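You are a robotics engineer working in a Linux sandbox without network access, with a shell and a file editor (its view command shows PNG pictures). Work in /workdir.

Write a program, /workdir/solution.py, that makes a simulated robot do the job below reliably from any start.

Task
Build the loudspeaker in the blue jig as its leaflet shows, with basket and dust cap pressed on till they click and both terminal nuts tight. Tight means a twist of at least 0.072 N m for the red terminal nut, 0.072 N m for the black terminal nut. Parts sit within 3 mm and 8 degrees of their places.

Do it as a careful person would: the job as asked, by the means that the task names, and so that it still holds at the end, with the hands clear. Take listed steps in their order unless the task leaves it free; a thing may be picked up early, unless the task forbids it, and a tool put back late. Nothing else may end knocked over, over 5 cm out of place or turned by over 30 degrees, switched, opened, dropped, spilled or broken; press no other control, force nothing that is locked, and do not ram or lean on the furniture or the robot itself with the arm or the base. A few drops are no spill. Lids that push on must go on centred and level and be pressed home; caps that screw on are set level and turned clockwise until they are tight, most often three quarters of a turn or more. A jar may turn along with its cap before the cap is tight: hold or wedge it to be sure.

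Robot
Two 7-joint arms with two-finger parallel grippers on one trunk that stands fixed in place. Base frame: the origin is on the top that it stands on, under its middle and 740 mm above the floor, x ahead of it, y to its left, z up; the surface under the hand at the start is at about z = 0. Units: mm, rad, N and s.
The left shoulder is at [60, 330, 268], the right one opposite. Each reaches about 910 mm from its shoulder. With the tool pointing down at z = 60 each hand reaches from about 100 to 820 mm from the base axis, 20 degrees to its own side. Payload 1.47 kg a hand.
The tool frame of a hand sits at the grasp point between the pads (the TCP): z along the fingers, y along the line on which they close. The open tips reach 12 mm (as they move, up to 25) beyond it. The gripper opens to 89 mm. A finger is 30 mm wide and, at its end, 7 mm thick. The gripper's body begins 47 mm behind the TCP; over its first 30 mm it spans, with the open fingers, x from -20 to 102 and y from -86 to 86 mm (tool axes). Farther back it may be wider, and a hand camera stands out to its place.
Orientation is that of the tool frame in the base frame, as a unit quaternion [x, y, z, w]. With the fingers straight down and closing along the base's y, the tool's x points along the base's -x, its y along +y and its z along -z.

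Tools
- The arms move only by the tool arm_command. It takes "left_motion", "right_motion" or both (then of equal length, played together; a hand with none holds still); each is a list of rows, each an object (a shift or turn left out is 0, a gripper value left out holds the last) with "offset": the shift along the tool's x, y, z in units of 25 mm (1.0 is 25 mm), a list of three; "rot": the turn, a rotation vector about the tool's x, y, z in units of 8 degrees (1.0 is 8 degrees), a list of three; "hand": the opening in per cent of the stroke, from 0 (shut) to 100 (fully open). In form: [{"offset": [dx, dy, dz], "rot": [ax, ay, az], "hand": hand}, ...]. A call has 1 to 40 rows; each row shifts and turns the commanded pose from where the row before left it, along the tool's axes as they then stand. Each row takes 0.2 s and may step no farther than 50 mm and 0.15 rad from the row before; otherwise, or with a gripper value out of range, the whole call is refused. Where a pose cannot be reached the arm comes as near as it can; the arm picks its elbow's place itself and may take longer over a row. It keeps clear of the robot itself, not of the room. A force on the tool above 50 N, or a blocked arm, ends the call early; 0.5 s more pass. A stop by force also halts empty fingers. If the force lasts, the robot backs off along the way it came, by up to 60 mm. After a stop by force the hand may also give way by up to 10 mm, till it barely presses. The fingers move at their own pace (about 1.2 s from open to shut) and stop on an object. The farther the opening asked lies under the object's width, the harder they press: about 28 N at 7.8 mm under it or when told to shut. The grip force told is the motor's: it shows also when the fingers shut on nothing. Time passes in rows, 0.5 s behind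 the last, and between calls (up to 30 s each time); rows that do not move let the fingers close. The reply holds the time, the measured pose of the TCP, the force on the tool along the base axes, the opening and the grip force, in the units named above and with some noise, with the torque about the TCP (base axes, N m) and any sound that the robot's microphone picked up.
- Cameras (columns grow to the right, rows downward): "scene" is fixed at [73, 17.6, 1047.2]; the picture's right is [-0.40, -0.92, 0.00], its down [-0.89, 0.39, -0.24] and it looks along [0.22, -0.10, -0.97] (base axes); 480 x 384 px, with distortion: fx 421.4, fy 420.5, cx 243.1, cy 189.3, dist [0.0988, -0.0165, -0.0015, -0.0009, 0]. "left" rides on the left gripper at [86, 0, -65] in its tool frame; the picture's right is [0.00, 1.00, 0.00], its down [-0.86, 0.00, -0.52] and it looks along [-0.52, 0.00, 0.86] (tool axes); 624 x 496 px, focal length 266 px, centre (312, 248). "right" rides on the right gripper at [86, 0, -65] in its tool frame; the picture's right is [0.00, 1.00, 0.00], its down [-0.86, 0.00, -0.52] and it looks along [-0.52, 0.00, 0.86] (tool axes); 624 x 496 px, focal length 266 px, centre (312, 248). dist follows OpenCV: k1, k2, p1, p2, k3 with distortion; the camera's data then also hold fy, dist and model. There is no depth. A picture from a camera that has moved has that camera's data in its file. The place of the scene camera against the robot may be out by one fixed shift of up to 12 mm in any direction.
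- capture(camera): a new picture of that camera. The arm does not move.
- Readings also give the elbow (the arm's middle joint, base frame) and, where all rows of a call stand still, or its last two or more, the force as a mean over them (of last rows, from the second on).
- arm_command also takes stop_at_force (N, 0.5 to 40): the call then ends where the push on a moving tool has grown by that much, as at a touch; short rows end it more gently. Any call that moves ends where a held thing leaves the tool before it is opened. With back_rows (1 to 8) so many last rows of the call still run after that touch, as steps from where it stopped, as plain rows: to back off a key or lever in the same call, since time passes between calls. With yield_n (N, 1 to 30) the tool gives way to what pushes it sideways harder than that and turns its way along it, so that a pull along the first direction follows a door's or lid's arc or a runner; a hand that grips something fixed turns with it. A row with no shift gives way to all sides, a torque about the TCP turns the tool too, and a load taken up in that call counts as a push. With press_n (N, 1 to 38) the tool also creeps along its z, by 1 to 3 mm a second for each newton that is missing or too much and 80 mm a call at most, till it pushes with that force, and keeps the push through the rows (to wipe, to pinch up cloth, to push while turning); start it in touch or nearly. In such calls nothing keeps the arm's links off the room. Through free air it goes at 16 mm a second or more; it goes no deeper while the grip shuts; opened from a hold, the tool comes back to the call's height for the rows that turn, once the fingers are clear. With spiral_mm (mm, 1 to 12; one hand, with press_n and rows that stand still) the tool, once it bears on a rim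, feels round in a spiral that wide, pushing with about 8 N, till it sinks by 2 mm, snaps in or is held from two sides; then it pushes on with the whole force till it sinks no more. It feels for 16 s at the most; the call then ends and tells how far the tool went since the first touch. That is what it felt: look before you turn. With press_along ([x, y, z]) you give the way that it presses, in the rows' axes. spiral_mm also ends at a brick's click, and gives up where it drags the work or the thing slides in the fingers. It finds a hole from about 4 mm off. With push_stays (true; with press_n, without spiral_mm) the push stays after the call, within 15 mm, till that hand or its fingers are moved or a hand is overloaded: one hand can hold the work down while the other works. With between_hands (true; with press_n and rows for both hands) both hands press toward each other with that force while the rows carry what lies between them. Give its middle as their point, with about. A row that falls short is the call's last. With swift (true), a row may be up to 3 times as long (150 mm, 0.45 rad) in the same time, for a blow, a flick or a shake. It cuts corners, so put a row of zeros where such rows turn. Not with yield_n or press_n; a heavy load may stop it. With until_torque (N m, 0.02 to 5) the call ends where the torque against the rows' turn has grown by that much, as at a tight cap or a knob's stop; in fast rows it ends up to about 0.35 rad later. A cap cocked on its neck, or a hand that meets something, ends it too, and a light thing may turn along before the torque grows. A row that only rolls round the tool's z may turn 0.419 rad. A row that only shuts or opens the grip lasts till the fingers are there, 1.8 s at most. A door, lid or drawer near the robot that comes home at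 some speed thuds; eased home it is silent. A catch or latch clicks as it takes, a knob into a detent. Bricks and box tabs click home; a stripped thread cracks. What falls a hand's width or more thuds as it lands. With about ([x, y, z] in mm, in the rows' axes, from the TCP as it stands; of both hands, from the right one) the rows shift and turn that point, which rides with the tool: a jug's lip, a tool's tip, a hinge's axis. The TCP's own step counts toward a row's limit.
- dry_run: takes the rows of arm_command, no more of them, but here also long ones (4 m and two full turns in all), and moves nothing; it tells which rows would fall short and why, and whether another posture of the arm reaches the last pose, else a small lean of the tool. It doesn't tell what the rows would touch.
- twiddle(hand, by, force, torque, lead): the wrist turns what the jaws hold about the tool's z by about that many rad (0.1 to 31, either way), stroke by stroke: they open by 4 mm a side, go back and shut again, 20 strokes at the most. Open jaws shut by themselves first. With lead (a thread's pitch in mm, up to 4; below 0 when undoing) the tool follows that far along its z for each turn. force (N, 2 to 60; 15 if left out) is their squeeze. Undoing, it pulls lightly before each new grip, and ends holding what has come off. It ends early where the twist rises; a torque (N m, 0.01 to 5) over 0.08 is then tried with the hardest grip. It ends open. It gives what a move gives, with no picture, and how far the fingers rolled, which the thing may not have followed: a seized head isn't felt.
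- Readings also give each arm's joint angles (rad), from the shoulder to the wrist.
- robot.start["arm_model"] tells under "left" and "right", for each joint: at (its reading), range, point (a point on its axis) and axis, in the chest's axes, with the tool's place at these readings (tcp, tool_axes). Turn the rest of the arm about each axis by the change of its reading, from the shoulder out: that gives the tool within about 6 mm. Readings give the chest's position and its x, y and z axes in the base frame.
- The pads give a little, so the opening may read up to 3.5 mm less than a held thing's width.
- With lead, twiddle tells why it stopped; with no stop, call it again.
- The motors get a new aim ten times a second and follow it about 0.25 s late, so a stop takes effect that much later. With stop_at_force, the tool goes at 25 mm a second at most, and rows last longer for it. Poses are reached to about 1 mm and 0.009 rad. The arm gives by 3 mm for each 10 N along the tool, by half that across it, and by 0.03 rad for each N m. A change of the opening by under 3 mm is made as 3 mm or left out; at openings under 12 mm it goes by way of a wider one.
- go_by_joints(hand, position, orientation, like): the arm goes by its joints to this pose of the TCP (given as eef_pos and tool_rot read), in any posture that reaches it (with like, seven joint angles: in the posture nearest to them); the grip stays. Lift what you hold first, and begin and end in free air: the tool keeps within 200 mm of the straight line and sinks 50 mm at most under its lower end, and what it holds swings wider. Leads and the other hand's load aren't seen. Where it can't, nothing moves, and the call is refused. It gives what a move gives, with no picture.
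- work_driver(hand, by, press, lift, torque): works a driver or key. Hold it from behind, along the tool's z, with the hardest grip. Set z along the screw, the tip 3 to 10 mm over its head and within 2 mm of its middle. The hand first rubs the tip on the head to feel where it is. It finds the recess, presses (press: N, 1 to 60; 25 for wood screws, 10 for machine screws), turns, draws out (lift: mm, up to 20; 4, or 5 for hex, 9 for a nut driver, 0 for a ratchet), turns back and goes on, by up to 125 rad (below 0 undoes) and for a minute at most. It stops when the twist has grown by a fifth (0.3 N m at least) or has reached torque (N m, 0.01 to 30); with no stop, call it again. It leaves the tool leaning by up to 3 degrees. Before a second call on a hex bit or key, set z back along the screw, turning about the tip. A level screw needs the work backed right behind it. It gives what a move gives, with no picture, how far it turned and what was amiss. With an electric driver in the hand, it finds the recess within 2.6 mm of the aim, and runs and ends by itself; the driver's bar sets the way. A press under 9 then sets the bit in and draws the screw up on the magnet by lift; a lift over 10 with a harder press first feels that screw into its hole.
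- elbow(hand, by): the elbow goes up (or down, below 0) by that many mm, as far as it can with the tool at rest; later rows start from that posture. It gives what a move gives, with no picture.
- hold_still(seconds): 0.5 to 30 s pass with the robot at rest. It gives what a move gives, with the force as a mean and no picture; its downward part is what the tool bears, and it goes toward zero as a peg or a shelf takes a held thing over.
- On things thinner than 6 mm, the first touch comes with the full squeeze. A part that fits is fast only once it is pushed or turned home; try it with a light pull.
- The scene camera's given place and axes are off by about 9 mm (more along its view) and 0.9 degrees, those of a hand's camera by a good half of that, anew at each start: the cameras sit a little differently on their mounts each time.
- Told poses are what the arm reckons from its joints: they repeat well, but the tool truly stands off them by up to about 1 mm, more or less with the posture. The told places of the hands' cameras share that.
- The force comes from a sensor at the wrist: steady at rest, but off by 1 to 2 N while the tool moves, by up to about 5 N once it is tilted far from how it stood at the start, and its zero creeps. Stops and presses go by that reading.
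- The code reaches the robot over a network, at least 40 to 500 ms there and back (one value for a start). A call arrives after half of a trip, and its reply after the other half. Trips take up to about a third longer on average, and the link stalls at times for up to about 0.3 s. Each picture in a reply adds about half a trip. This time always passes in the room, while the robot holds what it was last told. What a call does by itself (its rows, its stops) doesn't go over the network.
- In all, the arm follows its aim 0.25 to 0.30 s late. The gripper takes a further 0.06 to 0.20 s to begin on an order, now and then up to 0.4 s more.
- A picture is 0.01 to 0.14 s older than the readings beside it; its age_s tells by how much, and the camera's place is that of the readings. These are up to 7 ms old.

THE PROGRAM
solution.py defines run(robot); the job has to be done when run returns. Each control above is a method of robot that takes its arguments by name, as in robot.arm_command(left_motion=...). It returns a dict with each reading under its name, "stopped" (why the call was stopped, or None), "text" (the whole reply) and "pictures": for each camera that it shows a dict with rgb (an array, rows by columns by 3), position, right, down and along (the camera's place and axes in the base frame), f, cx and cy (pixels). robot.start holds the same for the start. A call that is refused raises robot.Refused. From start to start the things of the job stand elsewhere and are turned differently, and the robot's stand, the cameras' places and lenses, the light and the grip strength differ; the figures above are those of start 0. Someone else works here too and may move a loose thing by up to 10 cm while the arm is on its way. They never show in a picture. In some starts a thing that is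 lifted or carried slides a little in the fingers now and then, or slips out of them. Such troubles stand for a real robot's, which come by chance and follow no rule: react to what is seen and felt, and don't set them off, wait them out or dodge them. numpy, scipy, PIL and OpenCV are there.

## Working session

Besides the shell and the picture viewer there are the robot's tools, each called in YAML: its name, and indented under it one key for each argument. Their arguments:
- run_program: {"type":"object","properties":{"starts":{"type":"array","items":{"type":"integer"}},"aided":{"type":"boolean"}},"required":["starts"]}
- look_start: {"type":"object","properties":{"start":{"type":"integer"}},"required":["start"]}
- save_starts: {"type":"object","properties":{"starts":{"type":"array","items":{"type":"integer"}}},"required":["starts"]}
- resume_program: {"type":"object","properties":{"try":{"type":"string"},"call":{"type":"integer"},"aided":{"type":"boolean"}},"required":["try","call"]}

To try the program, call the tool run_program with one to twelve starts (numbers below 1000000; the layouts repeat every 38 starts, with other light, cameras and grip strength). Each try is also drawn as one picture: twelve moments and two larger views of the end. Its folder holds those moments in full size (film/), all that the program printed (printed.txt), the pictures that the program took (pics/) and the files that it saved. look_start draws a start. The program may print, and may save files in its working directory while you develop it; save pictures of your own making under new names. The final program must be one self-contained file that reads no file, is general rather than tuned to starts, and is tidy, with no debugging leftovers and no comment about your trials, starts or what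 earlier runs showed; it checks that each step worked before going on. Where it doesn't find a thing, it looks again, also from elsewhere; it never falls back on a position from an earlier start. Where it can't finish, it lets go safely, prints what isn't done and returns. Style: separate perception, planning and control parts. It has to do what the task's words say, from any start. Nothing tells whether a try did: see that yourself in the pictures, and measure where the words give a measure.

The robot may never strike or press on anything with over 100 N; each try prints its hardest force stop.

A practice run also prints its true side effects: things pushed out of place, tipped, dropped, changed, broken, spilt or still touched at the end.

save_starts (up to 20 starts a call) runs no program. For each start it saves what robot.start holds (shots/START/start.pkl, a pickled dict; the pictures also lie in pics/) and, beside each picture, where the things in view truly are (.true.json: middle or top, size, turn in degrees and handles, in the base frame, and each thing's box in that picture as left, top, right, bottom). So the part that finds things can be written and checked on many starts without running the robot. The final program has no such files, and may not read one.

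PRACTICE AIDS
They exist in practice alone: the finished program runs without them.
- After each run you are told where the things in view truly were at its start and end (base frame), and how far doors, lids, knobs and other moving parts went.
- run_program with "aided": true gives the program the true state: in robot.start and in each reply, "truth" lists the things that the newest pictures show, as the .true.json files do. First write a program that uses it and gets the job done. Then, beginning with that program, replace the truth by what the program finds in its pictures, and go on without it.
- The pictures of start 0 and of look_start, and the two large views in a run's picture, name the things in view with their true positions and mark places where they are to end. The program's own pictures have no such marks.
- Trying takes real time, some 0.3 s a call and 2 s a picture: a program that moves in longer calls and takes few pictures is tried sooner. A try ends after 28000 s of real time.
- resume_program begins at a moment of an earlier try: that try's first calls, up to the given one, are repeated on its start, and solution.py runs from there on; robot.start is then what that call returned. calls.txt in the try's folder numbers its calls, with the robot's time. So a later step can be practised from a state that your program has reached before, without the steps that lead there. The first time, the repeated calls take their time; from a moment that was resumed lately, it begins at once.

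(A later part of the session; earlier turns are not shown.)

run_program:
  starts: [83,84,85,86,87,90,91,92]

```text
start 83: the program ran to its end; ended at 1631 s after 978 calls; force stops 0; side effects: none; picture: runs/031_start83/film.png
truly, at the start (base frame, mm): pole plate middle [244.0, -74.0, 11.0], turned -89.0 degrees; copper ring middle [227.0, -142.0, 3.0], turned -74.0 degrees; ring magnet middle [263.0, 134.0, 6.0], turned -148.0 degrees; top plate middle [94.0, -234.0, 6.0], turned 48.0 degrees; red terminal collar middle [174.0, -428.0, 4.0], turned 73.0 degrees; black terminal collar middle [431.0, -112.0, 4.0], turned 64.0 degrees; yellow spider middle [165.0, -361.0, 4.0], turned -87.0 degrees; speaker cone middle [314.0, -352.0, 24.0], turned 79.0 degrees; gasket segment middle [433.0, -318.0, 5.0], turned 61.0 degrees; gasket segment middle [203.0, -264.0, 5.0], turned -75.0 degrees; gasket segment middle [48.0, -463.0, 5.0], turned -24.0 degrees; gasket segment middle [351.0, -368.0, 5.0], turned -123.0 degrees; speaker basket middle [413.0, 40.0, 29.0], turned -92.0 degrees; red terminal nut middle [340.0, -81.0, 6.0], turned -70.0 degrees; black terminal nut middle [409.0, -227.0, 6.0], turned -127.0 degrees; dust cap middle [149.0, -68.0, 7.0], turned 96.0 degrees
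truly, at the end (base frame, mm): pole plate middle [336.0, -185.0, 17.0], turned -57.0 degrees; copper ring middle [336.0, -185.0, 17.0], turned -56.0 degrees; ring magnet middle [336.0, -185.0, 17.0], turned -176.0 degrees; red terminal collar middle [259.0, -166.0, 71.0], turned -28.0 degrees; black terminal collar middle [259.0, -202.0, 71.0], turned 80.0 degrees; speaker cone middle [336.0, -185.0, 47.0], turned 110.0 degrees; gasket segment middle [300.0, -517.0, 5.0], turned -176.0 degrees; gasket segment middle [184.0, -121.0, 5.0], turned 0.0 degrees; gasket segment middle [48.0, -463.0, 5.0], turned -24.0 degrees; gasket segment middle [351.0, -368.0, 5.0], turned -123.0 degrees; speaker basket middle [324.0, -185.0, 57.0], turned -91.0 degrees; red terminal nut middle [259.0, -166.0, 81.0], turned -80.0 degrees; black terminal nut middle [258.0, -202.0, 81.0], turned 166.0 degrees; dust cap middle [336.0, -185.0, 68.0], turned 52.0 degrees; loudspeaker leaflet middle [591.0, -184.0, 133.0], turned -90.0 degrees; two-way speaker leaflet middle [588.0, 540.0, 133.0], turned -90.0 degrees
Trouble: the fingers do not hold the black collar.
Trouble: stopped in row 2 (right hand): the held thing left the tool.
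Trouble: the fingers do not hold the gasket segment.
Trouble: there is no way to fit the gasket segment.
Trouble: there is no way to fit the gasket segment.
Trouble: there is no way to fit the gasket segment.
Trouble: there is no way to fit the gasket segment.
Trouble: there is no way to fit the gasket segment.
Trouble: there is no way to fit the gasket segment.
Trouble: there is no way to fit the gasket segment.
Trouble: there is no way to fit the gasket segment.
Trouble: there is no way to fit the gasket segment.
Trouble: there is no way to fit the gasket segment.
Trouble: there is no way to fit the gasket segment.
Giving up: too many tries failed.
Not done: gasket segment, gasket segment, gasket segment, gasket segment
cpu 132

start 84: the program ran to its end; ended at 1847 s after 1005 calls; force stops 0; side effects: none; picture: runs/031_start84/film.png
truly, at the start (base frame, mm): pole plate middle [181.0, -247.0, 11.0], turned 168.0 degrees; copper ring middle [457.0, -93.0, 3.0], turned 51.0 degrees; ring magnet middle [171.0, -149.0, 6.0], turned 163.0 degrees; top plate middle [360.0, -74.0, 6.0], turned -76.0 degrees; red terminal collar middle [321.0, -461.0, 4.0], turned -77.0 degrees; black terminal collar middle [295.0, -115.0, 4.0], turned 163.0 degrees; yellow spider middle [164.0, -460.0, 4.0], turned -178.0 degrees; speaker cone middle [418.0, -335.0, 24.0], turned 116.0 degrees; gasket segment middle [249.0, -477.0, 5.0], turned 4.0 degrees; gasket segment middle [346.0, -538.0, 5.0], turned 4.0 degrees; gasket segment middle [469.0, -325.0, 5.0], turned 72.0 degrees; gasket segment middle [511.0, -550.0, 5.0], turned -10.0 degrees; speaker basket middle [377.0, 83.0, 29.0], turned 18.0 degrees; red terminal nut middle [255.0, -145.0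, 6.0], turned 157.0 degrees; black terminal nut middle [281.0, -393.0, 6.0], turned 131.0 degrees; dust cap middle [480.0, -217.0, 7.0], turned -68.0 degrees
truly, at the end (base frame, mm): 
Moving the cone out of the way.
Trouble: the fingers do not hold the cone.
Trouble: stopped in row 6 (right hand): the held thing left the tool.
Trouble: the gasket segment is not where it was.
Trouble: the fingers missed the black nut.
Trouble: there is no way to fit the gasket segment.
Trouble: there is no way to fit the gasket segment.
Trouble: there is no way to fit the gasket segment.
Trouble: there is no way to fit the gasket segment.
Trouble: there is no way to fit the gasket segment.
Trouble: there is no way to fit the gasket segment.
Trouble: there is no way to fit the gasket segment.
Trouble: stopped in row 6 (right hand): the held thing left the tool.
Trouble: there is no way to fit the gasket segment.
Trouble: there is no way to fit the gasket segment.
Trouble: there is no way to fit the gasket segment.
Trouble: there is no way to fit the gasket segment.
Giving up: too many tries failed.
Not done: gasket segment, gasket segment, gasket segment, gasket segment
cpu 120

start 85: the program ran to its end; ended at 1366 s after 777 calls; force stops 0; side effects: none; picture: runs/031_start85/film.png
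truly, at the start (base frame, mm): pole plate middle [183.0, 26.0, 11.0], turned -89.0 degrees; copper ring middle [425.0, -56.0, 3.0], turned 73.0 degrees; ring magnet middle [305.0, 152.0, 6.0], turned 164.0 degrees; top plate middle [208.0, -125.0, 6.0], turned 37.0 degrees; red terminal collar middle [297.0, -90.0, 4.0], turned 19.0 degrees; black terminal collar middle [571.0, -485.0, 4.0], turned -138.0 degrees; yellow spider middle [469.0, -231.0, 4.0], turned 154.0 degrees; speaker cone middle [202.0, -287.0, 24.0], turned 71.0 degrees; gasket segment middle [307.0, -392.0, 5.0], turned -5.0 degrees; gasket segment middle [150.0, -497.0, 5.0], turned 107.0 degrees; gasket segment middle [389.0, -476.0, 5.0], turned -171.0 degrees; gasket segment middle [283.0, -471.0, 5.0], turned 104.0 degrees; speaker basket middle [451.0, 66.0, 29.0], turned -81.0 degrees; red terminal nut middle [306.0, 29.0, 6.0], turned 25.0 degrees; black terminal nut middle [408.0, -359.0, 6.0], turned 32.0 degrees; dust cap middle [486.0, -325.0, 7.0], turned -85.0 degrees
truly, at the end (base frame, mm): copper ring middle [385.0, -185.0, 17.0], turned 65.0 degrees; ring magnet middle [385.0, -186.0, 17.0], turned 135.0 degrees; yellow spider middle [384.0, -185.0, 44.0], turned 78.0 degrees; speaker cone middle [385.0, -185.0, 47.0], turned -15.0 degrees; gasket segment middle [384.0, -235.0, 73.0], turned 180.0 degrees; gasket segment middle [435.0, -186.0, 73.0], turned -91.0 degrees; gasket segment middle [336.0, -185.0, 73.0], turned 91.0 degrees; gasket segment middle [384.0, -136.0, 73.0], turned -1.0 degrees; speaker basket middle [371.0, -185.0, 57.0], turned -91.0 degrees; red terminal nut middle [307.0, -166.0, 81.0], turned -1.0 degrees; black terminal nut middle [306.0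, -202.0, 81.0], turned 56.0 degrees; dust cap middle [385.0, -185.0, 66.0], turned -56.0 degrees; loudspeaker leaflet middle [646.0, -179.0, 133.0], turned -91.0 degrees; two-way speaker leaflet middle [638.0, 540.0, 133.0], turned -90.0 degrees; cone stand middle [490.0, -430.0, 12.0], turned -90.0 degrees; damping block middle [490.0, 350.0, 15.0], turned -90.0 degrees
Drawing the gasket segment into the open.
Trouble: the fingers do not hold the gasket segment.
The loudspeaker is built.
cpu 93

start 86: the program ran to its end; ended at 1502 s after 860 calls; force stops 0; side effects: none; picture: runs/031_start86/film.png
truly, at the start (base frame, mm): pole plate middle [253.0, -250.0, 11.0], turned 116.0 degrees; copper ring middle [286.0, -344.0, 3.0], turned -87.0 degrees; ring magnet middle [353.0, -280.0, 6.0], turned 99.0 degrees; top plate middle [147.0, -222.0, 6.0], turned 33.0 degrees; red terminal collar middle [434.0, -266.0, 4.0], turned 34.0 degrees; black terminal collar middle [345.0, -773.0, 4.0], turned 97.0 degrees; yellow spider middle [445.0, -587.0, 4.0], turned -147.0 degrees; speaker cone middle [329.0, -692.0, 33.0], turned 118.0 degrees; gasket segment middle [135.0, -456.0, 5.0], turned -26.0 degrees; gasket segment middle [114.0, -678.0, 5.0], turned -161.0 degrees; gasket segment middle [323.0, -688.0, 5.0], turned -92.0 degrees; gasket segment middle [538.0, -755.0, 5.0], turned 168.0 degrees; speaker basket middle [397.0, -100.0, 29.0], turned 89.0 degrees; red terminal nut middle [105.0, -547.0, 6.0], turned -134.0 degrees; black terminal nut middle [238.0, -397.0, 6.0], turned 103.0 degrees; dust cap middle [501.0, -457.0, 7.0], turned -101.0 degrees
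truly, at the end (base frame, mm): pole plate middle [385.0, -435.0, 17.0], turned 41.0 degrees; copper ring middle [385.0, -436.0, 17.0], turned 140.0 degrees; ring magnet middle [385.0, -436.0, 17.0], turned 84.0 degrees; red terminal collar middle [307.0, -416.0, 71.0], turned 80.0 degrees; speaker cone middle [385.0, -436.0, 47.0], turned 160.0 degrees; gasket segment middle [386.0, -386.0, 73.0], turned -1.0 degrees; gasket segment middle [384.0, -486.0, 73.0], turned 180.0 degrees; gasket segment middle [335.0, -436.0, 73.0], turned 90.0 degrees; gasket segment middle [435.0, -437.0, 73.0], turned -90.0 degrees; speaker basket middle [372.0, -436.0, 57.0], turned -91.0 degrees; red terminal nut middle [307.0, -417.0, 81.0], turned -167.0 degrees; black terminal nut middle [307.0, -453.0, 81.0], turned 29.0 degrees; dust cap middle [385.0, -436.0, 66.0], turned -72.0 degrees; loudspeaker leaflet middle [640.0, -368.0, 133.0], turned -91.0 degrees; cone stand middle [490.0, -680.0, 12.0], turned -90.0 degrees; two-way speaker leaflet middle [639.0, 290.0, 133.0], turned -90.0 degrees
Trouble: the fingers do not hold the copper ring.
Moving the cone out of the way.
Trouble: stopped in row 3 (right hand): the force on the tool changed by as much as was asked.
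Moving the gasket segment out of the way.
The loudspeaker is built.
cpu 115

start 87: the program ran to its end; ended at 1732 s after 893 calls; force stops 0; side effects: none; picture: runs/031_start87/film.png
truly, at the start (base frame, mm): pole plate middle [482.0, -100.0, 11.0], turned 8.0 degrees; copper ring middle [302.0, 251.0, 3.0], turned -106.0 degrees; ring magnet middle [289.0, -31.0, 6.0], turned -90.0 degrees; top plate middle [435.0, -8.0, 6.0], turned -72.0 degrees; red terminal collar middle [343.0, 68.0, 4.0], turned -132.0 degrees; black terminal collar middle [449.0, -201.0, 4.0], turned -70.0 degrees; speaker cone middle [281.0, -238.0, 24.0], turned 76.0 degrees; gasket segment middle [298.0, -367.0, 5.0], turned -85.0 degrees; gasket segment middle [128.0, -156.0, 5.0], turned -175.0 degrees; gasket segment middle [407.0, -431.0, 5.0], turned -124.0 degrees; speaker basket middle [500.0, 189.0, 29.0], turned 92.0 degrees; red terminal nut middle [208.0, 91.0, 6.0], turned 145.0 degrees; black terminal nut middle [196.0, -52.0, 6.0], turned 139.0 degrees; dust cap middle [599.0, -372.0, 7.0], turned -26.0 degrees; loudspeaker leaflet middle [639.0, -111.0, 133.0], turned -92.0 degrees; cone stand middle [490.0, -380.0, 12.0], turned -90.0 degrees
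truly, at the end (base frame, mm): pole plate middle [385.0, -135.0, 17.0], turned -6.0 degrees; top plate middle [385.0, -136.0, 26.0], turned -88.0 degrees; red terminal collar middle [308.0, -117.0, 71.0], turned 171.0 degrees; black terminal collar middle [307.0, -152.0, 71.0], turned -115.0 degrees; speaker cone middle [385.0, -136.0, 47.0], turned -20.0 degrees; gasket segment middle [386.0, -87.0, 73.0], turned -1.0 degrees; gasket segment middle [335.0, -136.0, 73.0], turned 90.0 degrees; gasket segment middle [384.0, -187.0, 73.0], turned 179.0 degrees; gasket segment middle [435.0, -137.0, 73.0], turned -91.0 degrees; speaker basket middle [372.0, -136.0, 57.0], turned -91.0 degrees; red terminal nut middle [308.0, -116.0, 81.0], turned 30.0 degrees; black terminal nut middle [307.0, -152.0, 81.0], turned 116.0 degrees; dust cap middle [385.0, -136.0, 66.0], turned 3.0 degrees; loudspeaker leaflet middle [639.0, -111.0, 133.0], turned -92.0 degrees; two-way speaker leaflet middle [639.0, 590.0, 133.0], turned -90.0 degrees; cone stand middle [490.0, -380.0, 12.0], turned -90.0 degrees
The copper ring has slid in the fingers.
Trouble: stopped (right hand): the held thing left the tool.
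Trouble: stopped (right hand): the held thing left the tool.
The loudspeaker is built.
cpu 107

start 90: the program ran to its end; ended at 1371 s after 817 calls; force stops 0; side effects: none; picture: runs/031_start90/film.png
truly, at the start (base frame, mm): pole plate middle [191.0, -289.0, 11.0], turned 21.0 degrees; copper ring middle [404.0, -20.0, 3.0], turned -27.0 degrees; ring magnet middle [254.0, -187.0, 6.0], turned -145.0 degrees; top plate middle [206.0, -543.0, 6.0], turned -12.0 degrees; red terminal collar middle [306.0, -577.0, 4.0], turned -126.0 degrees; black terminal collar middle [369.0, -284.0, 4.0], turned -121.0 degrees; yellow spider middle [70.0, -532.0, 4.0], turned 25.0 degrees; speaker cone middle [365.0, -342.0, 30.0], turned 111.0 degrees; gasket segment middle [2.0, -450.0, 5.0], turned 155.0 degrees; gasket segment middle [352.0, -644.0, 5.0], turned -77.0 degrees; gasket segment middle [363.0, -502.0, 5.0], turned -2.0 degrees; gasket segment middle [441.0, -371.0, 5.0], turned -62.0 degrees; speaker basket middle [400.0, -188.0, 29.0], turned -92.0 degrees; red terminal nut middle [109.0, -448.0, 6.0], turned 146.0 degrees; black terminal nut middle [275.0, -504.0, 6.0], turned -154.0 degrees; dust cap middle [215.0, -609.0, 7.0], turned -17.0 degrees
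truly, at the end (base frame, mm): pole plate middle [336.0, -385.0, 17.0], turned -24.0 degrees; copper ring middle [336.0, -385.0, 17.0], turned -72.0 degrees; ring magnet middle [336.0, -386.0, 17.0], turned 168.0 degrees; red terminal collar middle [259.0, -367.0, 71.0], turned 6.0 degrees; black terminal collar middle [259.0, -403.0, 71.0], turned -120.0 degrees; speaker cone middle [336.0, -385.0, 47.0], turned 99.0 degrees; gasket segment middle [287.0, -386.0, 73.0], turned 90.0 degrees; gasket segment middle [386.0, -386.0, 73.0], turned -90.0 degrees; gasket segment middle [336.0, -435.0, 73.0], turned 179.0 degrees; gasket segment middle [336.0, -336.0, 73.0], turned 0.0 degrees; speaker basket middle [323.0, -386.0, 57.0], turned -91.0 degrees; red terminal nut middle [258.0, -367.0, 81.0], turned 127.0 degrees; black terminal nut middle [258.0, -403.0, 81.0], turned -132.0 degrees; dust cap middle [336.0, -385.0, 66.0], turned 27.0 degrees; loudspeaker leaflet middle [589.0, -385.0, 133.0], turned -90.0 degrees; two-way speaker leaflet middle [589.0, 340.0, 133.0], turned -90.0 degrees
Moving the cone out of the way.
The loudspeaker is built.
cpu 95

start 91: the program ran to its end; ended at 1360 s after 771 calls; force stops 0; side effects: none; picture: runs/031_start91/film.png
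truly, at the start (base frame, mm): pole plate middle [365.0, -309.0, 11.0], turned 97.0 degrees; copper ring middle [144.0, -458.0, 3.0], turned 156.0 degrees; ring magnet middle [196.0, -319.0, 6.0], turned 139.0 degrees; top plate middle [218.0, -181.0, 6.0], turned 134.0 degrees; red terminal collar middle [459.0, -345.0, 4.0], turned 133.0 degrees; black terminal collar middle [364.0, -752.0, 4.0], turned 1.0 degrees; yellow spider middle [226.0, -501.0, 4.0], turned -90.0 degrees; speaker cone middle [308.0, -670.0, 25.0], turned -149.0 degrees; gasket segment middle [178.0, -604.0, 5.0], turned -109.0 degrees; gasket segment middle [58.0, -576.0, 5.0], turned -169.0 degrees; gasket segment middle [462.0, -435.0, 5.0], turned -95.0 degrees; gasket segment middle [422.0, -689.0, 5.0], turned 85.0 degrees; speaker basket middle [394.0, -129.0, 29.0], turned -125.0 degrees; red terminal nut middle [322.0, -553.0, 6.0], turned 64.0 degrees; black terminal nut middle [292.0, -635.0, 6.0], turned 67.0 degrees; dust cap middle [418.0, -542.0, 7.0], turned 121.0 degrees
truly, at the end (base frame, mm): pole plate middle [386.0, -435.0, 17.0], turned 83.0 degrees; red terminal collar middle [309.0, -417.0, 71.0], turned 177.0 degrees; speaker cone middle [386.0, -435.0, 47.0], turned 41.0 degrees; gasket segment middle [387.0, -386.0, 73.0], turned 0.0 degrees; gasket segment middle [436.0, -436.0, 73.0], turned -90.0 degrees; gasket segment middle [337.0, -435.0, 73.0], turned 90.0 degrees; gasket segment middle [386.0, -486.0, 73.0], turned -180.0 degrees; speaker basket middle [373.0, -436.0, 57.0], turned -91.0 degrees; red terminal nut middle [308.0, -417.0, 81.0], turned 104.0 degrees; black terminal nut middle [308.0, -453.0, 81.0], turned 47.0 degrees; dust cap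 middle [386.0, -435.0, 66.0], turned 149.0 degrees; loudspeaker leaflet middle [610.0, -302.0, 133.0], turned -91.0 degrees; cone stand middle [490.0, -680.0, 12.0], turned -90.0 degrees; two-way speaker leaflet middle [639.0, 290.0, 133.0], turned -90.0 degrees; open speaker cabinet middle [360.0, 290.0, 49.0], turned -90.0 degrees
Moving the cone out of the way.
The loudspeaker is built.
cpu 110

start 92: the program ran to its end; ended at 1198 s after 784 calls; force stops 0; side effects: none; picture: runs/031_start92/film.png
truly, at the start (base frame, mm): pole plate middle [485.0, -144.0, 11.0], turned -102.0 degrees; copper ring middle [174.0, -259.0, 3.0], turned 103.0 degrees; ring magnet middle [212.0, -53.0, 6.0], turned 124.0 degrees; top plate middle [304.0, -103.0, 6.0], turned 102.0 degrees; red terminal collar middle [318.0, -571.0, 4.0], turned 1.0 degrees; black terminal collar middle [507.0, -334.0, 4.0], turned -103.0 degrees; yellow spider middle [171.0, -166.0, 4.0], turned -2.0 degrees; speaker cone middle [197.0, -473.0, 24.0], turned -142.0 degrees; gasket segment middle [319.0, -505.0, 5.0], turned 61.0 degrees; gasket segment middle [447.0, -377.0, 5.0], turned 81.0 degrees; gasket segment middle [333.0, -376.0, 5.0], turned 64.0 degrees; gasket segment middle [42.0, -413.0, 5.0], turned -174.0 degrees; speaker basket middle [443.0, 8.0, 29.0], turned 162.0 degrees; red terminal nut middle [470.0, -220.0, 6.0], turned 26.0 degrees; black terminal nut middle [179.0, -333.0, 6.0], turned 52.0 degrees; dust cap middle [384.0, -142.0, 7.0], turned -63.0 degrees
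truly, at the end (base frame, mm): pole plate middle [385.0, -235.0, 17.0], turned -87.0 degrees; copper ring middle [385.0, -235.0, 17.0], turned 72.0 degrees; ring magnet middle [385.0, -235.0, 17.0], turned 64.0 degrees; top plate middle [258.0, -228.0, 12.0], turned -63.0 degrees; red terminal collar middle [316.0, -215.0, 81.0], turned -118.0 degrees; black terminal collar middle [299.0, -184.0, 81.0], turned 148.0 degrees; yellow spider middle [171.0, -166.0, 4.0], turned -2.0 degrees; speaker cone middle [197.0, -473.0, 24.0], turned -142.0 degrees; gasket segment middle [319.0, -505.0, 5.0], turned 61.0 degrees; gasket segment middle [447.0, -377.0, 5.0], turned 81.0 degrees; gasket segment middle [333.0, -376.0, 5.0], turned 64.0 degrees; gasket segment middle [42.0, -413.0, 5.0], turned -174.0 degrees; speaker basket middle [259.0, -227.0, 45.0], turned 120.0 degrees; red terminal nut middle [313.0, -218.0, 95.0], turned -119.0 degrees; black terminal nut middle [179.0, -333.0, 6.0], turned 52.0 degrees; dust cap middle [392.0, -151.0, 7.0], turned -61.0 degrees
Trouble: the red nut does not go in.
Trouble: the red nut is not where it was.
Trouble: it is not clear how the red nut lies.
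Trouble: it is not clear how the red nut lies.
Trouble: the red nut does not go in.
Trouble: the red nut is not where it was.
The red nut has slid in the fingers.
Trouble: the red nut is not where it was.
Trouble: it is not clear how the red nut lies.
Trouble: it is not clear how the red nut lies.
The red nut has slid in the fingers.
Trouble: the black nut is not where it was.
Trouble: it is not clear how the red nut lies.
Trouble: the red nut does not go in.
Giving up: too many tries failed.
Not done: red nut, black nut, spider, cone, dust cap, gasket segment, gasket segment, gasket segment, gasket segment
cpu 136
```

```bash
cd /workdir && wc -l src/*.py && ./pr 031_start83 220 | tail -40
```

```text
   115 src/a_geometry.py
   297 src/b_models.py
   268 src/c_vision.py
   251 src/d_finding.py
   144 src/e_scene.py
   282 src/f_planning.py
   299 src/g_grasps.py
   139 src/h_arm.py
   122 src/i_looking.py
   216 src/j_handling.py
   238 src/k_task.py
  2371 total
down gasket segment lean 0 10.5 10.0 True [0.2 0.5 0.2 0.1 -0.1 0]
grip [-2.7 -0.1 0 0 0 0.9] 0.53
Trouble: there is no way to fit the gasket segment.
load 10.0 [0.5 -0.6 0 0 0 -0.5] 0.7
aside [333 -451 24.] 0 [0.3 0.1 -0.1 0 0 0.2]
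--- gasket segment 1433.9 852
locate gasket segment [0.4 -0.9 -0.1 0 0 0.6] [294.4 -455.4 -0.1] 0.75
down gasket segment lean 0 10.5 10.0 True [-0.2 0.2 0 0.2 0 0.2]
grip [-2.1 0.1 0 0 0 0.4] 0.47
Trouble: there is no way to fit the gasket segment.
load 10.0 [0.7 -0.7 0 0 0 -0.8] 0.9
aside [332 -451 24.] 0 [0.5 -0.4 -0.5 0 0 0.1]
--- gasket segment 1472.7 877
locate gasket segment [0 -1 0.1 0 0 0.9] [294 -455.5 0.1] 0.76
down gasket segment lean 0 10.5 10.0 True [0.1 -0.1 0 0 0 -0.2]
grip [0.8 -0.8 0 0 0 -0.6] 0.68
Trouble: there is no way to fit the gasket segment.
load 10.0 [0.8 -0.6 0 0 0 -0.4] 0.9
aside [333 -451 24.] 0 [0.4 -0.2 -0.1 0 0 0.1]
--- gasket segment 1511.7 902
locate gasket segment [-0.1 -0.7 -0.3 0 0 0.7] [293.9 -455.2 -0.3] 0.77
down gasket segment lean 0 10.5 10.0 True [0.4 0 0 0 0.1 0.1]
grip [-2.3 0.4 0 0 0 2.3] 0.53
Trouble: there is no way to fit the gasket segment.
load 10.0 [0.4 -0.4 0 0 0 -0.2] 0.5
aside [333 -451 24.] 0 [0.4 -0.5 -0.5 0 -0.1 0.1]
--- gasket segment 1550.8 927
locate gasket segment [0.2 -0.9 0.1 0 0 0.8] [294.2 -455.4 0.1] 0.77
down gasket segment lean 0 10.5 10.0 True [0.2 0 -0.1 0.2 0.1 0]
grip [-2.2 0 0 0 0 1.2] 0.53
Trouble: there is no way to fit the gasket segment.
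load 10.0 [0.7 -0.6 0 0 0 -0.3] 0.9
aside [333 -451 24.] 0 [0.1 0 0.1 -0.1 0 0]
--- gasket segment 1589.3 952
locate gasket segment [0 -0.7 -0.1 0 0 0.5] [294 -455.2 -0.1] 0.78
down gasket segment lean 0 10.5 10.0 True [0.5 -0.2 0.2 0 -0.1 0]
grip [-2.5 0 0 0 0 2.1] 0.5
Trouble: there is no way to fit the gasket segment.
Giving up: too many tries failed.
Not done: gasket segment, gasket segment, gasket segment, gasket segment
```

```bash
cd /workdir && cat src/j_*.py src/k_*.py
```

```text
# ======================================================================================
# Control: handling loose parts
# ======================================================================================


class Handler(Observer):
    """Picks parts up and sets them down.

    `overreach` is how much farther the fingertips reach than modelled, and `failed` are the grasps that went wrong.
    """

    def __init__(self, robot):
        super().__init__(robot)
        self.overreach, self.failed = 0.0, []

    def feel_table(self):
        """Touches the table, to learn how far the fingertips reach as the camera reckons it."""
        arm, spots = self.arm, free_spots(self.scene, MAGNET, self.scene.jig.place)
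        ways = (way for spot in spots for way in reaches_down(self.planner, spot, range(0, 360, 30), 20, arm.posture))
        arm.set_opening(20)
        way = self.head_for(ways, 'touch the table')
        arm.glide(shift(z=7) @ way.pose, stop_at_force=TOUCH)
        if not arm.line(shift(z=-7) @ way.pose, 1.0, stop_at_force=4):
            raise Trouble('the table was not felt')
        self.overreach = arm.pose[2, 3] - way.pose[2, 3]
        arm.glide(way.hover)

    def search(self, shape):
        """Gives a loose part, after looking again from elsewhere while one like it is missing."""
        scene = self.scene
        for look_again in (self.look_all_over, self.look_under_cone, self.look_round_jig, self.look_all_over):
            if shape in scene.missing():
                look_again(shape)
        known = [thing for thing in scene.loose if thing.shape is shape]
        if not known:
            raise Trouble(f'the {shape} was not found')
        return max(known, key=lambda thing: thing.place[2] > 20)

    def look_all_over(self, shape):
        area = self.scene.area(self.scene.jig.place, 1000)
        self.survey(area, 8)
        self.take_stock(area, shape)

    def look_under_cone(self, shape):
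        for cone in [thing for thing in self.scene.loose if thing.shape is CONE]:
            area = self.scene.area(cone.middle, 120)
            self.clear_away([cone], [Thing(CONE, cone.pose)])
            self.survey(area, 3)
            self.take_stock(area, shape)

    def look_round_jig(self, shape):
        jig = self.scene.jig
        self.look_from(low_viewpoints(self.planner, self.camera, jig, self.arm.hand))
        self.take_stock(self.scene.area(jig.place, 160), shape)

    def clear_away(self, things, waiting):
        """Moves some things away from others, which wait for their turn."""
        for thing in things:
            print(f'Moving the {thing.shape} out of the way.')
            self.take(thing, waiting=waiting)
            self.set_aside([other.middle for other in waiting])

    def untried(self, ways):
        """Yields the ways that are unlike those that have failed."""
        return (way for way in ways if all(length(step_between(way.pose, pose)) > 22 for pose in self.failed))

    def head_for(self, ways, purpose):
        """Goes to the start of the first of some ways that the arm gets to. Gives that way."""
        for way in itertools.islice(self.untried(ways), 6):
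            try:
                self.arm.travel(way.hover, way.posture)
                return way
            except NoWay:
                self.failed.append(way.pose)
        self.failed = []
        raise Trouble(f'there is no way to {purpose}')

    def free(self, thing, waiting):
        """Makes a thing fit to be taken, by moving its neighbours or by drawing it into the open. Gives the thing."""
        planner, scene, start = self.planner, self.scene, self.arm.posture
        for _ in range(5):
            movable = [other for other in scene.loose if other.shape in GRIPS and other not in (thing, *waiting)]
            in_the_way = [other for other in scene.overhanging(thing, thing.highest) if other in movable]
            if not in_the_way and any(self.untried(grasps(planner, thing, start))):
                return thing
            in_the_way = in_the_way or blockers(planner, self.untried(grasps(planner, thing, start, movable)), movable)
            way = None if in_the_way else next(self.untried(drags(planner, thing, start)), None)
            if way:
                thing = self.drag(thing, way)
                continue
            in_the_way = in_the_way or blockers(planner, drags(planner, thing, start, movable), movable)
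            if not in_the_way:
                break
            self.clear_away(in_the_way, [*waiting, thing])
        self.failed = []
        scene.loose.sort(key=lambda other: other is thing)
        views = self.look_at(thing)
        self.locate(thing, views + self.look_at(thing, [view.eye for view in views]))
        raise Trouble(f'there is no way to take the {thing.shape}')

    def approach(self, thing, way):
        """Goes to the start of a way to a thing and measures the thing. Gives the pose that the way now leads to."""
        arm, hold = self.arm, inverse(way.pose) @ thing.pose
        arm.set_opening(way.opening)
        views = self.look_at(thing, [carry(way.hover, self.camera.mount[:3, 3])])
        self.failed.append(way.pose)
        arm.travel(way.hover, way.posture)
        self.failed.pop()
        self.locate(thing, views + [self.look()])
        return thing.pose @ inverse(hold) @ shift(z=-self.overreach)

    def drag(self, thing, way):
        """Draws a thing over the table with the fingertips. Gives it as it is found afterwards."""
        arm, pull = self.arm, shift(*(way.path[-1] - way.hover)[:3, 3])
        print(f'Drawing the {thing.shape} into the open.')
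        before = thing.middle
        self.approach(thing, way)
        pose = shift(*(thing.middle - before)[:2]) @ way.pose @ shift(z=-self.overreach)
        self.failed.append(way.pose)
        self.lose(thing)
        arm.glide(pose, stop_at_force=TOUCH)
        print('  drag', pull[:2, 3].round(), step_between(pose, arm.pose).round(1), arm.reading('contact_force'))  # DEV
        arm.line(pull @ pose, 10, stop_at_force=12)
        print('  drag', step_between(pose, arm.pose).round(1), arm.reading('contact_force'), arm.reply['stopped'])  # DEV
        arm.glide(shift(*(way.hover - way.pose)[:3, 3]) @ arm.aim, 15)
        self.find_lost()
        self.search(thing.shape)
        alike = [other for other in self.scene.loose if other.shape is thing.shape]
        return min(alike, key=lambda other: apart(other.pose, pull @ thing.pose))

    def choose_grasp(self, thing, suits):
        """The best grasp of a thing, if possible one that suits; and whether it does."""
        options = self.untried(grasps(self.planner, thing, self.arm.posture))
        best = next(options)
        for grasp in itertools.takewhile(lambda grasp: suits and grasp.square, itertools.chain([best], options)):
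            if suits(Load(thing.shape, inverse(grasp.pose) @ thing.pose, grasp.width)):
                return grasp, True
        return best, False

    def take(self, thing, suits=None, waiting=()):
        """Picks up a loose thing, if it can in a way that suits. Tells whether it does."""
        arm, scene = self.arm, self.scene
        for _ in range(3):
            thing = self.free(thing, waiting)
            grasp, suited = self.choose_grasp(thing, suits)
            pose = self.approach(thing, grasp)
            if length(step_between(grasp.pose, pose)[3:]) < 4:
                break
        else:
            raise Trouble(f'it is not clear how the {thing.shape} lies')
        self.failed.append(pose)
        self.lose(thing)
        arm.glide(pose, stop_at_force=TOUCH)
        arm.set_opening(0)
        scene.load = Load(thing.shape, inverse(arm.pose) @ thing.pose, grasp.width)
        scene.load.pose[1, 3] = carry(inverse(pose), thing.place)[1]
        print('  down', thing.shape, 'lean', grasp.lean, grasp.width, arm.opening, suited, step_between(pose, arm.pose).round(1))  # DEV
        self.feel_load()
        self.measure_grip()
        self.failed.pop()
        arm.glide(hover_over(shift(*(grasp.hover - grasp.pose)[:3, 3]) @ pose, arm.hand, UP, 0), 15)
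        self.feel_load()
        return suited

    def holds(self):
        return self.scene.load and abs(self.arm.opening + 1 - self.scene.load.width) < 4.5

    def feel_load(self):
        if not self.holds():
            raise Trouble(f'the fingers do not hold the {self.scene.load.shape}')

    def measure_grip(self):
        """Measures how the closing fingers have moved the part, while it still lies where it did."""
        load, view = self.scene.load, self.arm.look()
        held = Thing(load.shape, view.tool @ load.pose)
        fitted, support = refine(held, [view], self.scene.around(held), 4, 0.05)
        print('  grip', step_between(load.pose, inverse(view.tool) @ fitted.pose).round(1), round(support, 2))  # DEV
        NOTE('grip', held, [view], self.scene.around(held))  # DEV
        if support > 0.7 and (load.shape is GASKET or length(fitted.skin() - held.skin()).max() > 1.4):
            load.pose = inverse(view.tool) @ fitted.pose

    def load_has_slid(self):
        """Checks how the held part sits in the fingers."""
        load, view = self.scene.load, self.arm.look()
        self.feel_load()
        fitted, slide = sliding(Thing(load.shape, view.tool @ load.pose), view)
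        print('  load', self.arm.opening, step_between(load.pose, inverse(view.tool) @ fitted.pose).round(1), round(slide, 1))  # DEV
        NOTE('load', Thing(load.shape, view.tool @ load.pose), [view])  # DEV
        if slide > 1.1:
            load.pose = inverse(view.tool) @ fitted.pose
        return slide > 1.1

    def release(self, way):
        """Lets go of the load and lifts the hand."""
        self.arm.set_opening(way.opening)
        self.views, self.lost, self.scene.load = [], None, None
        self.arm.rise(way.hover[2, 3] - self.arm.aim[2, 3])

    def set_aside(self, shunned=()):
        """Sets the held part down where it is easy to take, away from some places."""
        arm, scene, load = self.arm, self.scene, self.scene.load
        spots = list(itertools.islice(free_spots(scene, load.shape, arm.pose[:3, 3], shunned), 10))
        way = self.head_for(settings_down(self.planner, load, spots, arm.posture), f'put the {load.shape} down')
        doubt = 5.0 if self.load_has_slid() else 1.5
        thing = Thing(load.shape, way.pose @ load.pose)
        if not arm.line(shift(z=doubt + 3.5) @ way.pose, stop_at_force=TOUCH):
            arm.line(shift(z=-doubt) @ way.pose, 1.0, stop_at_force=3)
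        print('  aside', way.pose[:3, 3].round(), round(tilt_of(thing.pose)), step_between(way.pose, arm.pose).round(1))  # DEV
        self.feel_load()
        self.release(way)
        scene.loose.insert(0, thing)
        if tilt_of(thing.pose) > 1:
            self.lose(thing)
            self.find_lost()


# ======================================================================================
# Control: the job
# ======================================================================================

ATTEMPTS = 12
HARDEST_PRESS = 42.0
TIGHT = 0.13
NUT_PITCH = 0.8


class Builder(Handler):
    """Builds the loudspeaker with the right hand."""

    def __init__(self, robot):
        super().__init__(robot)
        self.done = set()

    def inspect(self, step, heights):
        """Checks that a part sits on its seat, at one of some heights above it. Measures it and the basket anew."""
        scene, thing = self.scene, self.scene.built[step]
        views = [self.look()]
        for _ in range(3):
            views += self.look_at(thing, [view.eye for view in views])
            for basket in [part for part in scene.built.values() if part.shape is BASKET and part is not thing]:
                fitted, support = refine(basket, views, scene.around(basket), 3, 1, 1)
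                basket.pose = levelled(fitted, basket.place[2]) if support > GOOD_MATCH else basket.pose
                print('  basket', step_between(scene.jig.pose, fitted.pose).round(1), round(support, 2))  # DEV
            for seat in [shift(z=height) @ seat_of(scene, step) for height in heights]:
                guess = Thing(step.shape, seat)
                fitted, support = refine(guess, views, scene.around(thing), 3, 2, 2, (5, 3, 2, 1.5, 1.5))
                print('  built', thing.shape, step_between(seat, fitted.pose).round(1), round(support, 2), sits(fitted, seat))  # DEV
                NOTE('built', fitted, views, scene.around(thing))  # DEV
                if support > (FAINT_MATCH if step.shape is DUST_CAP else GOOD_MATCH) and sits(fitted, seat):
                    thing.pose = levelled(fitted, fitted.place[2] if step.shape in NUTS.values() else seat[2, 3])
                    return True
        return False

    def confirm(self, step, heights):
        """Makes sure that a part sits on its seat. If it does not, it counts as loose again."""
        if not self.inspect(step, heights):
            self.done.discard(step)
            self.lose(self.scene.built.pop(step))
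            raise Trouble(f'the {step.shape} does not sit right')

    def fit(self, step):
        """Brings a part to its seat, unless it has fallen into it."""
        scene, seat = self.scene, shift(z=step.proud) @ seat_of(self.scene, step)
        goal = Thing(step.shape, seat)
        in_the_way = [thing for thing in scene.overhanging(goal, seat[2, 3] - 4) if thing.shape is not step.shape]
        self.clear_away(in_the_way, [goal])
        thing, self.arm.heard = self.search(step.shape), ''
        if sits(thing, shift(z=step.rest) @ seat_of(scene, step)):
            scene.loose.remove(thing)
        else:
            self.place(thing, step, seat)
        scene.built[step] = goal

    def place(self, thing, step, seat):
        """Puts a part on its seat. If its grip does not suit or it has slid, it is set down and taken anew."""
        seats = [shift(z=1.5) @ seat @ spin for spin in (ALL_ROUND if step.shape.round else ALL_ROUND[:1])]

        def ways_for(load, least=0.3):
            return placings(self.planner, load, seats, self.arm.posture, least)

        for _ in range(6):
            if self.take(thing, ways_for):
                way = self.head_for(ways_for(self.scene.load, -0.5), f'fit the {step.shape}')
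                if not self.load_has_slid():
                    self.arm.heard = ''
                    self.insert(step, shift(z=-1.5) @ way.pose)
                    self.release(way)
                    return
                print(f'The {step.shape} has slid in the fingers.')
            self.set_aside()
            thing = self.search(step.shape)
        raise Trouble(f'no grip suits the {step.shape}')

    def insert(self, step, pose):
        """Lowers the hand to a pose. If the part catches on an edge, feels round for the way in.

        Off the middle, a push would tip the work. There the hand tries spots round about with a light touch.
        """
        arm, end = self.arm, shift(z=0.2 if step.shape is GASKET else -1.5) @ pose
        arm.glide(shift(z=step.mouth + 5) @ pose, stop_at_force=TOUCH)
        for side in [0 * UP] * 2 + ([] if step.central else list(1.2 * toward(np.arange(0.0, 360, 60)))):
            arm.line(shift(*side[:2], arm.aim[2, 3] - end[2, 3] + 2) @ end)
            arm.line(shift(*side) @ end, 1.5, stop_at_force=TOUCH if step.central else 3)
            print('  seat', step_between(pose, arm.pose).round(1), arm.reading('contact_force'), bool(arm.reply['stopped']))  # DEV
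            self.feel_load()
            if arm.pose[2, 3] - pose[2, 3] < 1.4:
                return
        if step.central:
            arm.play([{}] * 2, press_n=6, spiral_mm=4)
            print('  spiral', step_between(pose, arm.pose).round(1), arm.reading('contact_force'))  # DEV
        if arm.pose[2, 3] - pose[2, 3] > 2.5:
            raise Trouble(f'the {step.shape} does not go in')

    def press_home(self, thing):
        """Presses on a part with the fingertips, straight down and ever harder, until it clicks.

        The load spreads open fingers a little. The opening asked follows that, or they would jerk back.
        """
        arm, (opening, height) = self.arm, PRESS_SPOTS[thing.shape]
        yaws = heading(thing.place - self.planner.chain.shoulder) + np.array([0, 25, -25, 180])
        arm.set_opening(opening)
        ways = reaches_down(self.planner, thing.place + (height + 4) * UP, yaws, opening, arm.posture, [thing])
        pose = shift(z=self.overreach) @ self.head_for(ways, f'press on the {thing.shape}').pose
        arm.glide(pose, stop_at_force=TOUCH)
        zero = arm.reading('contact_force')
        arm.line(shift(z=-5) @ arm.aim, 0.25)
        for _ in range(25):
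            force = arm.reading('contact_force') - zero
            print('  press', step_between(pose, arm.pose).round(1)[:3], force.round(1), arm.opening, arm.heard)  # DEV
            if clicked(arm.heard) or force[2] > HARDEST_PRESS:
                break
            sideways = 0.7 * (pose - arm.pose)[:3, 3] + 0.1 * force
            arm.line(shift(*sideways[:2], -1.5) @ arm.aim, 0.5, opening and arm.opening)
        arm.line(pose, 3, opening and (opening + arm.opening) / 2)
        arm.rise(30)
        if not clicked(arm.heard):
            raise Trouble(f'the {thing.shape} did not click')

    def screw_down(self, step):
        """Runs a nut down its stud stroke by stroke, and tightens it."""
        arm, nut, grip = self.arm, self.scene.built[step], GRIPS[step.shape][0]
        seat = seat_of(self.scene, step)[:3, 3]
        tips = np.r_[(seat + nut.place)[:2] / 2, seat[2] + grip.height]
        ways = reaches_down(self.planner, tips, range(0, 360, 15), grip.width + 7, arm.posture, [nut], 1.0)
        arm.set_opening(grip.width + 7)
        way = self.head_for(sorted(ways, key=lambda way: way.posture[6]), f'turn the {nut.shape}')
        sweep = min(270.0, np.degrees(self.planner.chain.high[6] - way.posture[6]) - 5)
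        stroke = [{'rot': [0, 0, sweep / 30 / 8], 'offset': [0, 0, 1.0 / 30 / 25]}] * 30
        snug = False
        for count in range(20):
            arm.glide(shift(z=max(nut.place[2] - seat[2], 0) + self.overreach) @ way.pose, stop_at_force=TOUCH)
            arm.set_opening(0)
            if abs(arm.opening - grip.width) > 3:
                raise Trouble(f'the fingers missed the {nut.shape}')
            tight = snug and self.tighten()
            snug = not snug and arm.play(stroke, until_torque=0.06, **({'press_n': 3} if count % 10 == 0 else {}))
            print('  stroke', round(sweep), step_between(way.pose, arm.pose).round(1), arm.reading('contact_force'), arm.reading('torque')[2], bool(snug), arm.heard)  # DEV
            nut.pose = shift(z=-NUT_PITCH * sweep / 360) @ nut.pose
            arm.set_opening(grip.width + 4.5)
            arm.rise(14)
            if tight:
                return
            arm.set_opening(way.opening)
            arm.swing(way.hover, way.posture)
        raise Trouble(f'the {nut.shape} does not get tight')

    def tighten(self):
        """Turns the held nut on in small steps, until the wrist at rest feels that it is tight. Tells if it is."""
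        arm = self.arm
        twists = [arm.reading('torque')[2]]
        while len(twists) < 24 and min(twists[-2:]) < TIGHT:
            arm.line(arm.aim @ turn(z=3))
            twists.append(arm.reading('torque')[2])
        print('  twists', np.array(twists))  # DEV
        return min(twists[-2:]) >= TIGHT

    def do(self, step):
        """Carries out a step, or what is left of it."""
        print('  ---', step.shape, self.arm.reply['t'], self.robot.n)  # DEV
        if step not in self.scene.built:
            self.fit(step)
            self.confirm(step, [0 if clicked(self.arm.heard) else step.rest])
        elif step.shape is not BASKET:
            self.confirm(step, {step.rest, step.rest / 2, 0})
        if step.shape in PRESS_SPOTS:
            self.press_home(self.scene.built[step])
        elif step.shape in NUTS.values():
            self.screw_down(step)
        if not step.rest or self.inspect(step, [0]):
            self.done.add(step)

    def check_over(self):
        """Looks at the finished work, and fits anew any gasket segment that has moved since it was laid."""
        for step in [step for step in STEPS[:-1] if step.shape is GASKET]:
            self.persist(self.do, step)
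        self.done -= {step for step in STEPS if step.shape is BASKET and not self.inspect(step, [0])}

    def persist(self, action, *arguments):
        """Tries an action several times, and puts things in order between the tries."""
        for attempt in range(ATTEMPTS):
            try:
                if attempt:
                    self.empty_hand()
                if self.lost:
                    self.find_lost()
                return action(*arguments)
            except (Trouble, ValueError, IndexError, cv2.error) as trouble:
                print(f'Trouble: {trouble}.')
                if not isinstance(trouble, Trouble): print(_tb.format_exc())  # DEV
                if 'was not found' in str(trouble) and attempt > 3: break  # DEV
        raise Trouble('too many tries failed')

    def empty_hand(self):
        """Sets down what the hand still holds, or notes that it has dropped it, and lifts the hand."""
        arm, scene = self.arm, self.scene
        if self.holds():
            arm.back_out()
            self.set_aside()
            return
        if scene.load:
            self.lose(Thing(scene.load.shape, arm.pose @ scene.load.pose))
        elif arm.reading('finger_force') > 5:
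            arm.set_opening(arm.opening + 5)
        scene.load = None
        arm.back_out()

    def withdraw(self):
        self.empty_hand()
        self.arm.travel(tool_pose(self.scene.jig.place * [0, 1, 0] + [340, 0, 260], 0))


def clicked(sounds):
    return bool(re.search('snap|click', sounds))


def run(robot):
    builder = Builder(robot)
    try:
        builder.park_left_arm()
        builder.explore()
        builder.persist(builder.feel_table)
        print('  prepared', builder.scene.missing(), round(builder.overreach, 1), builder.arm.bias.round(1), step_between(CAMERA_MOUNT, builder.camera.mount).round(1))  # DEV
        for step in STEPS:
            builder.persist(builder.do, step)
        builder.check_over()
    except Trouble as trouble:
        print(f'Giving up: {trouble}.')
    try:
        if builder.scene.jig:
            builder.persist(builder.withdraw)
    except Trouble:
        print('The hand could not be taken clear.')
    not_done = [step.shape.name for step in STEPS if step not in builder.done]
    print('Not done: ' + ', '.join(not_done) if not_done else 'The loudspeaker is built.')
```

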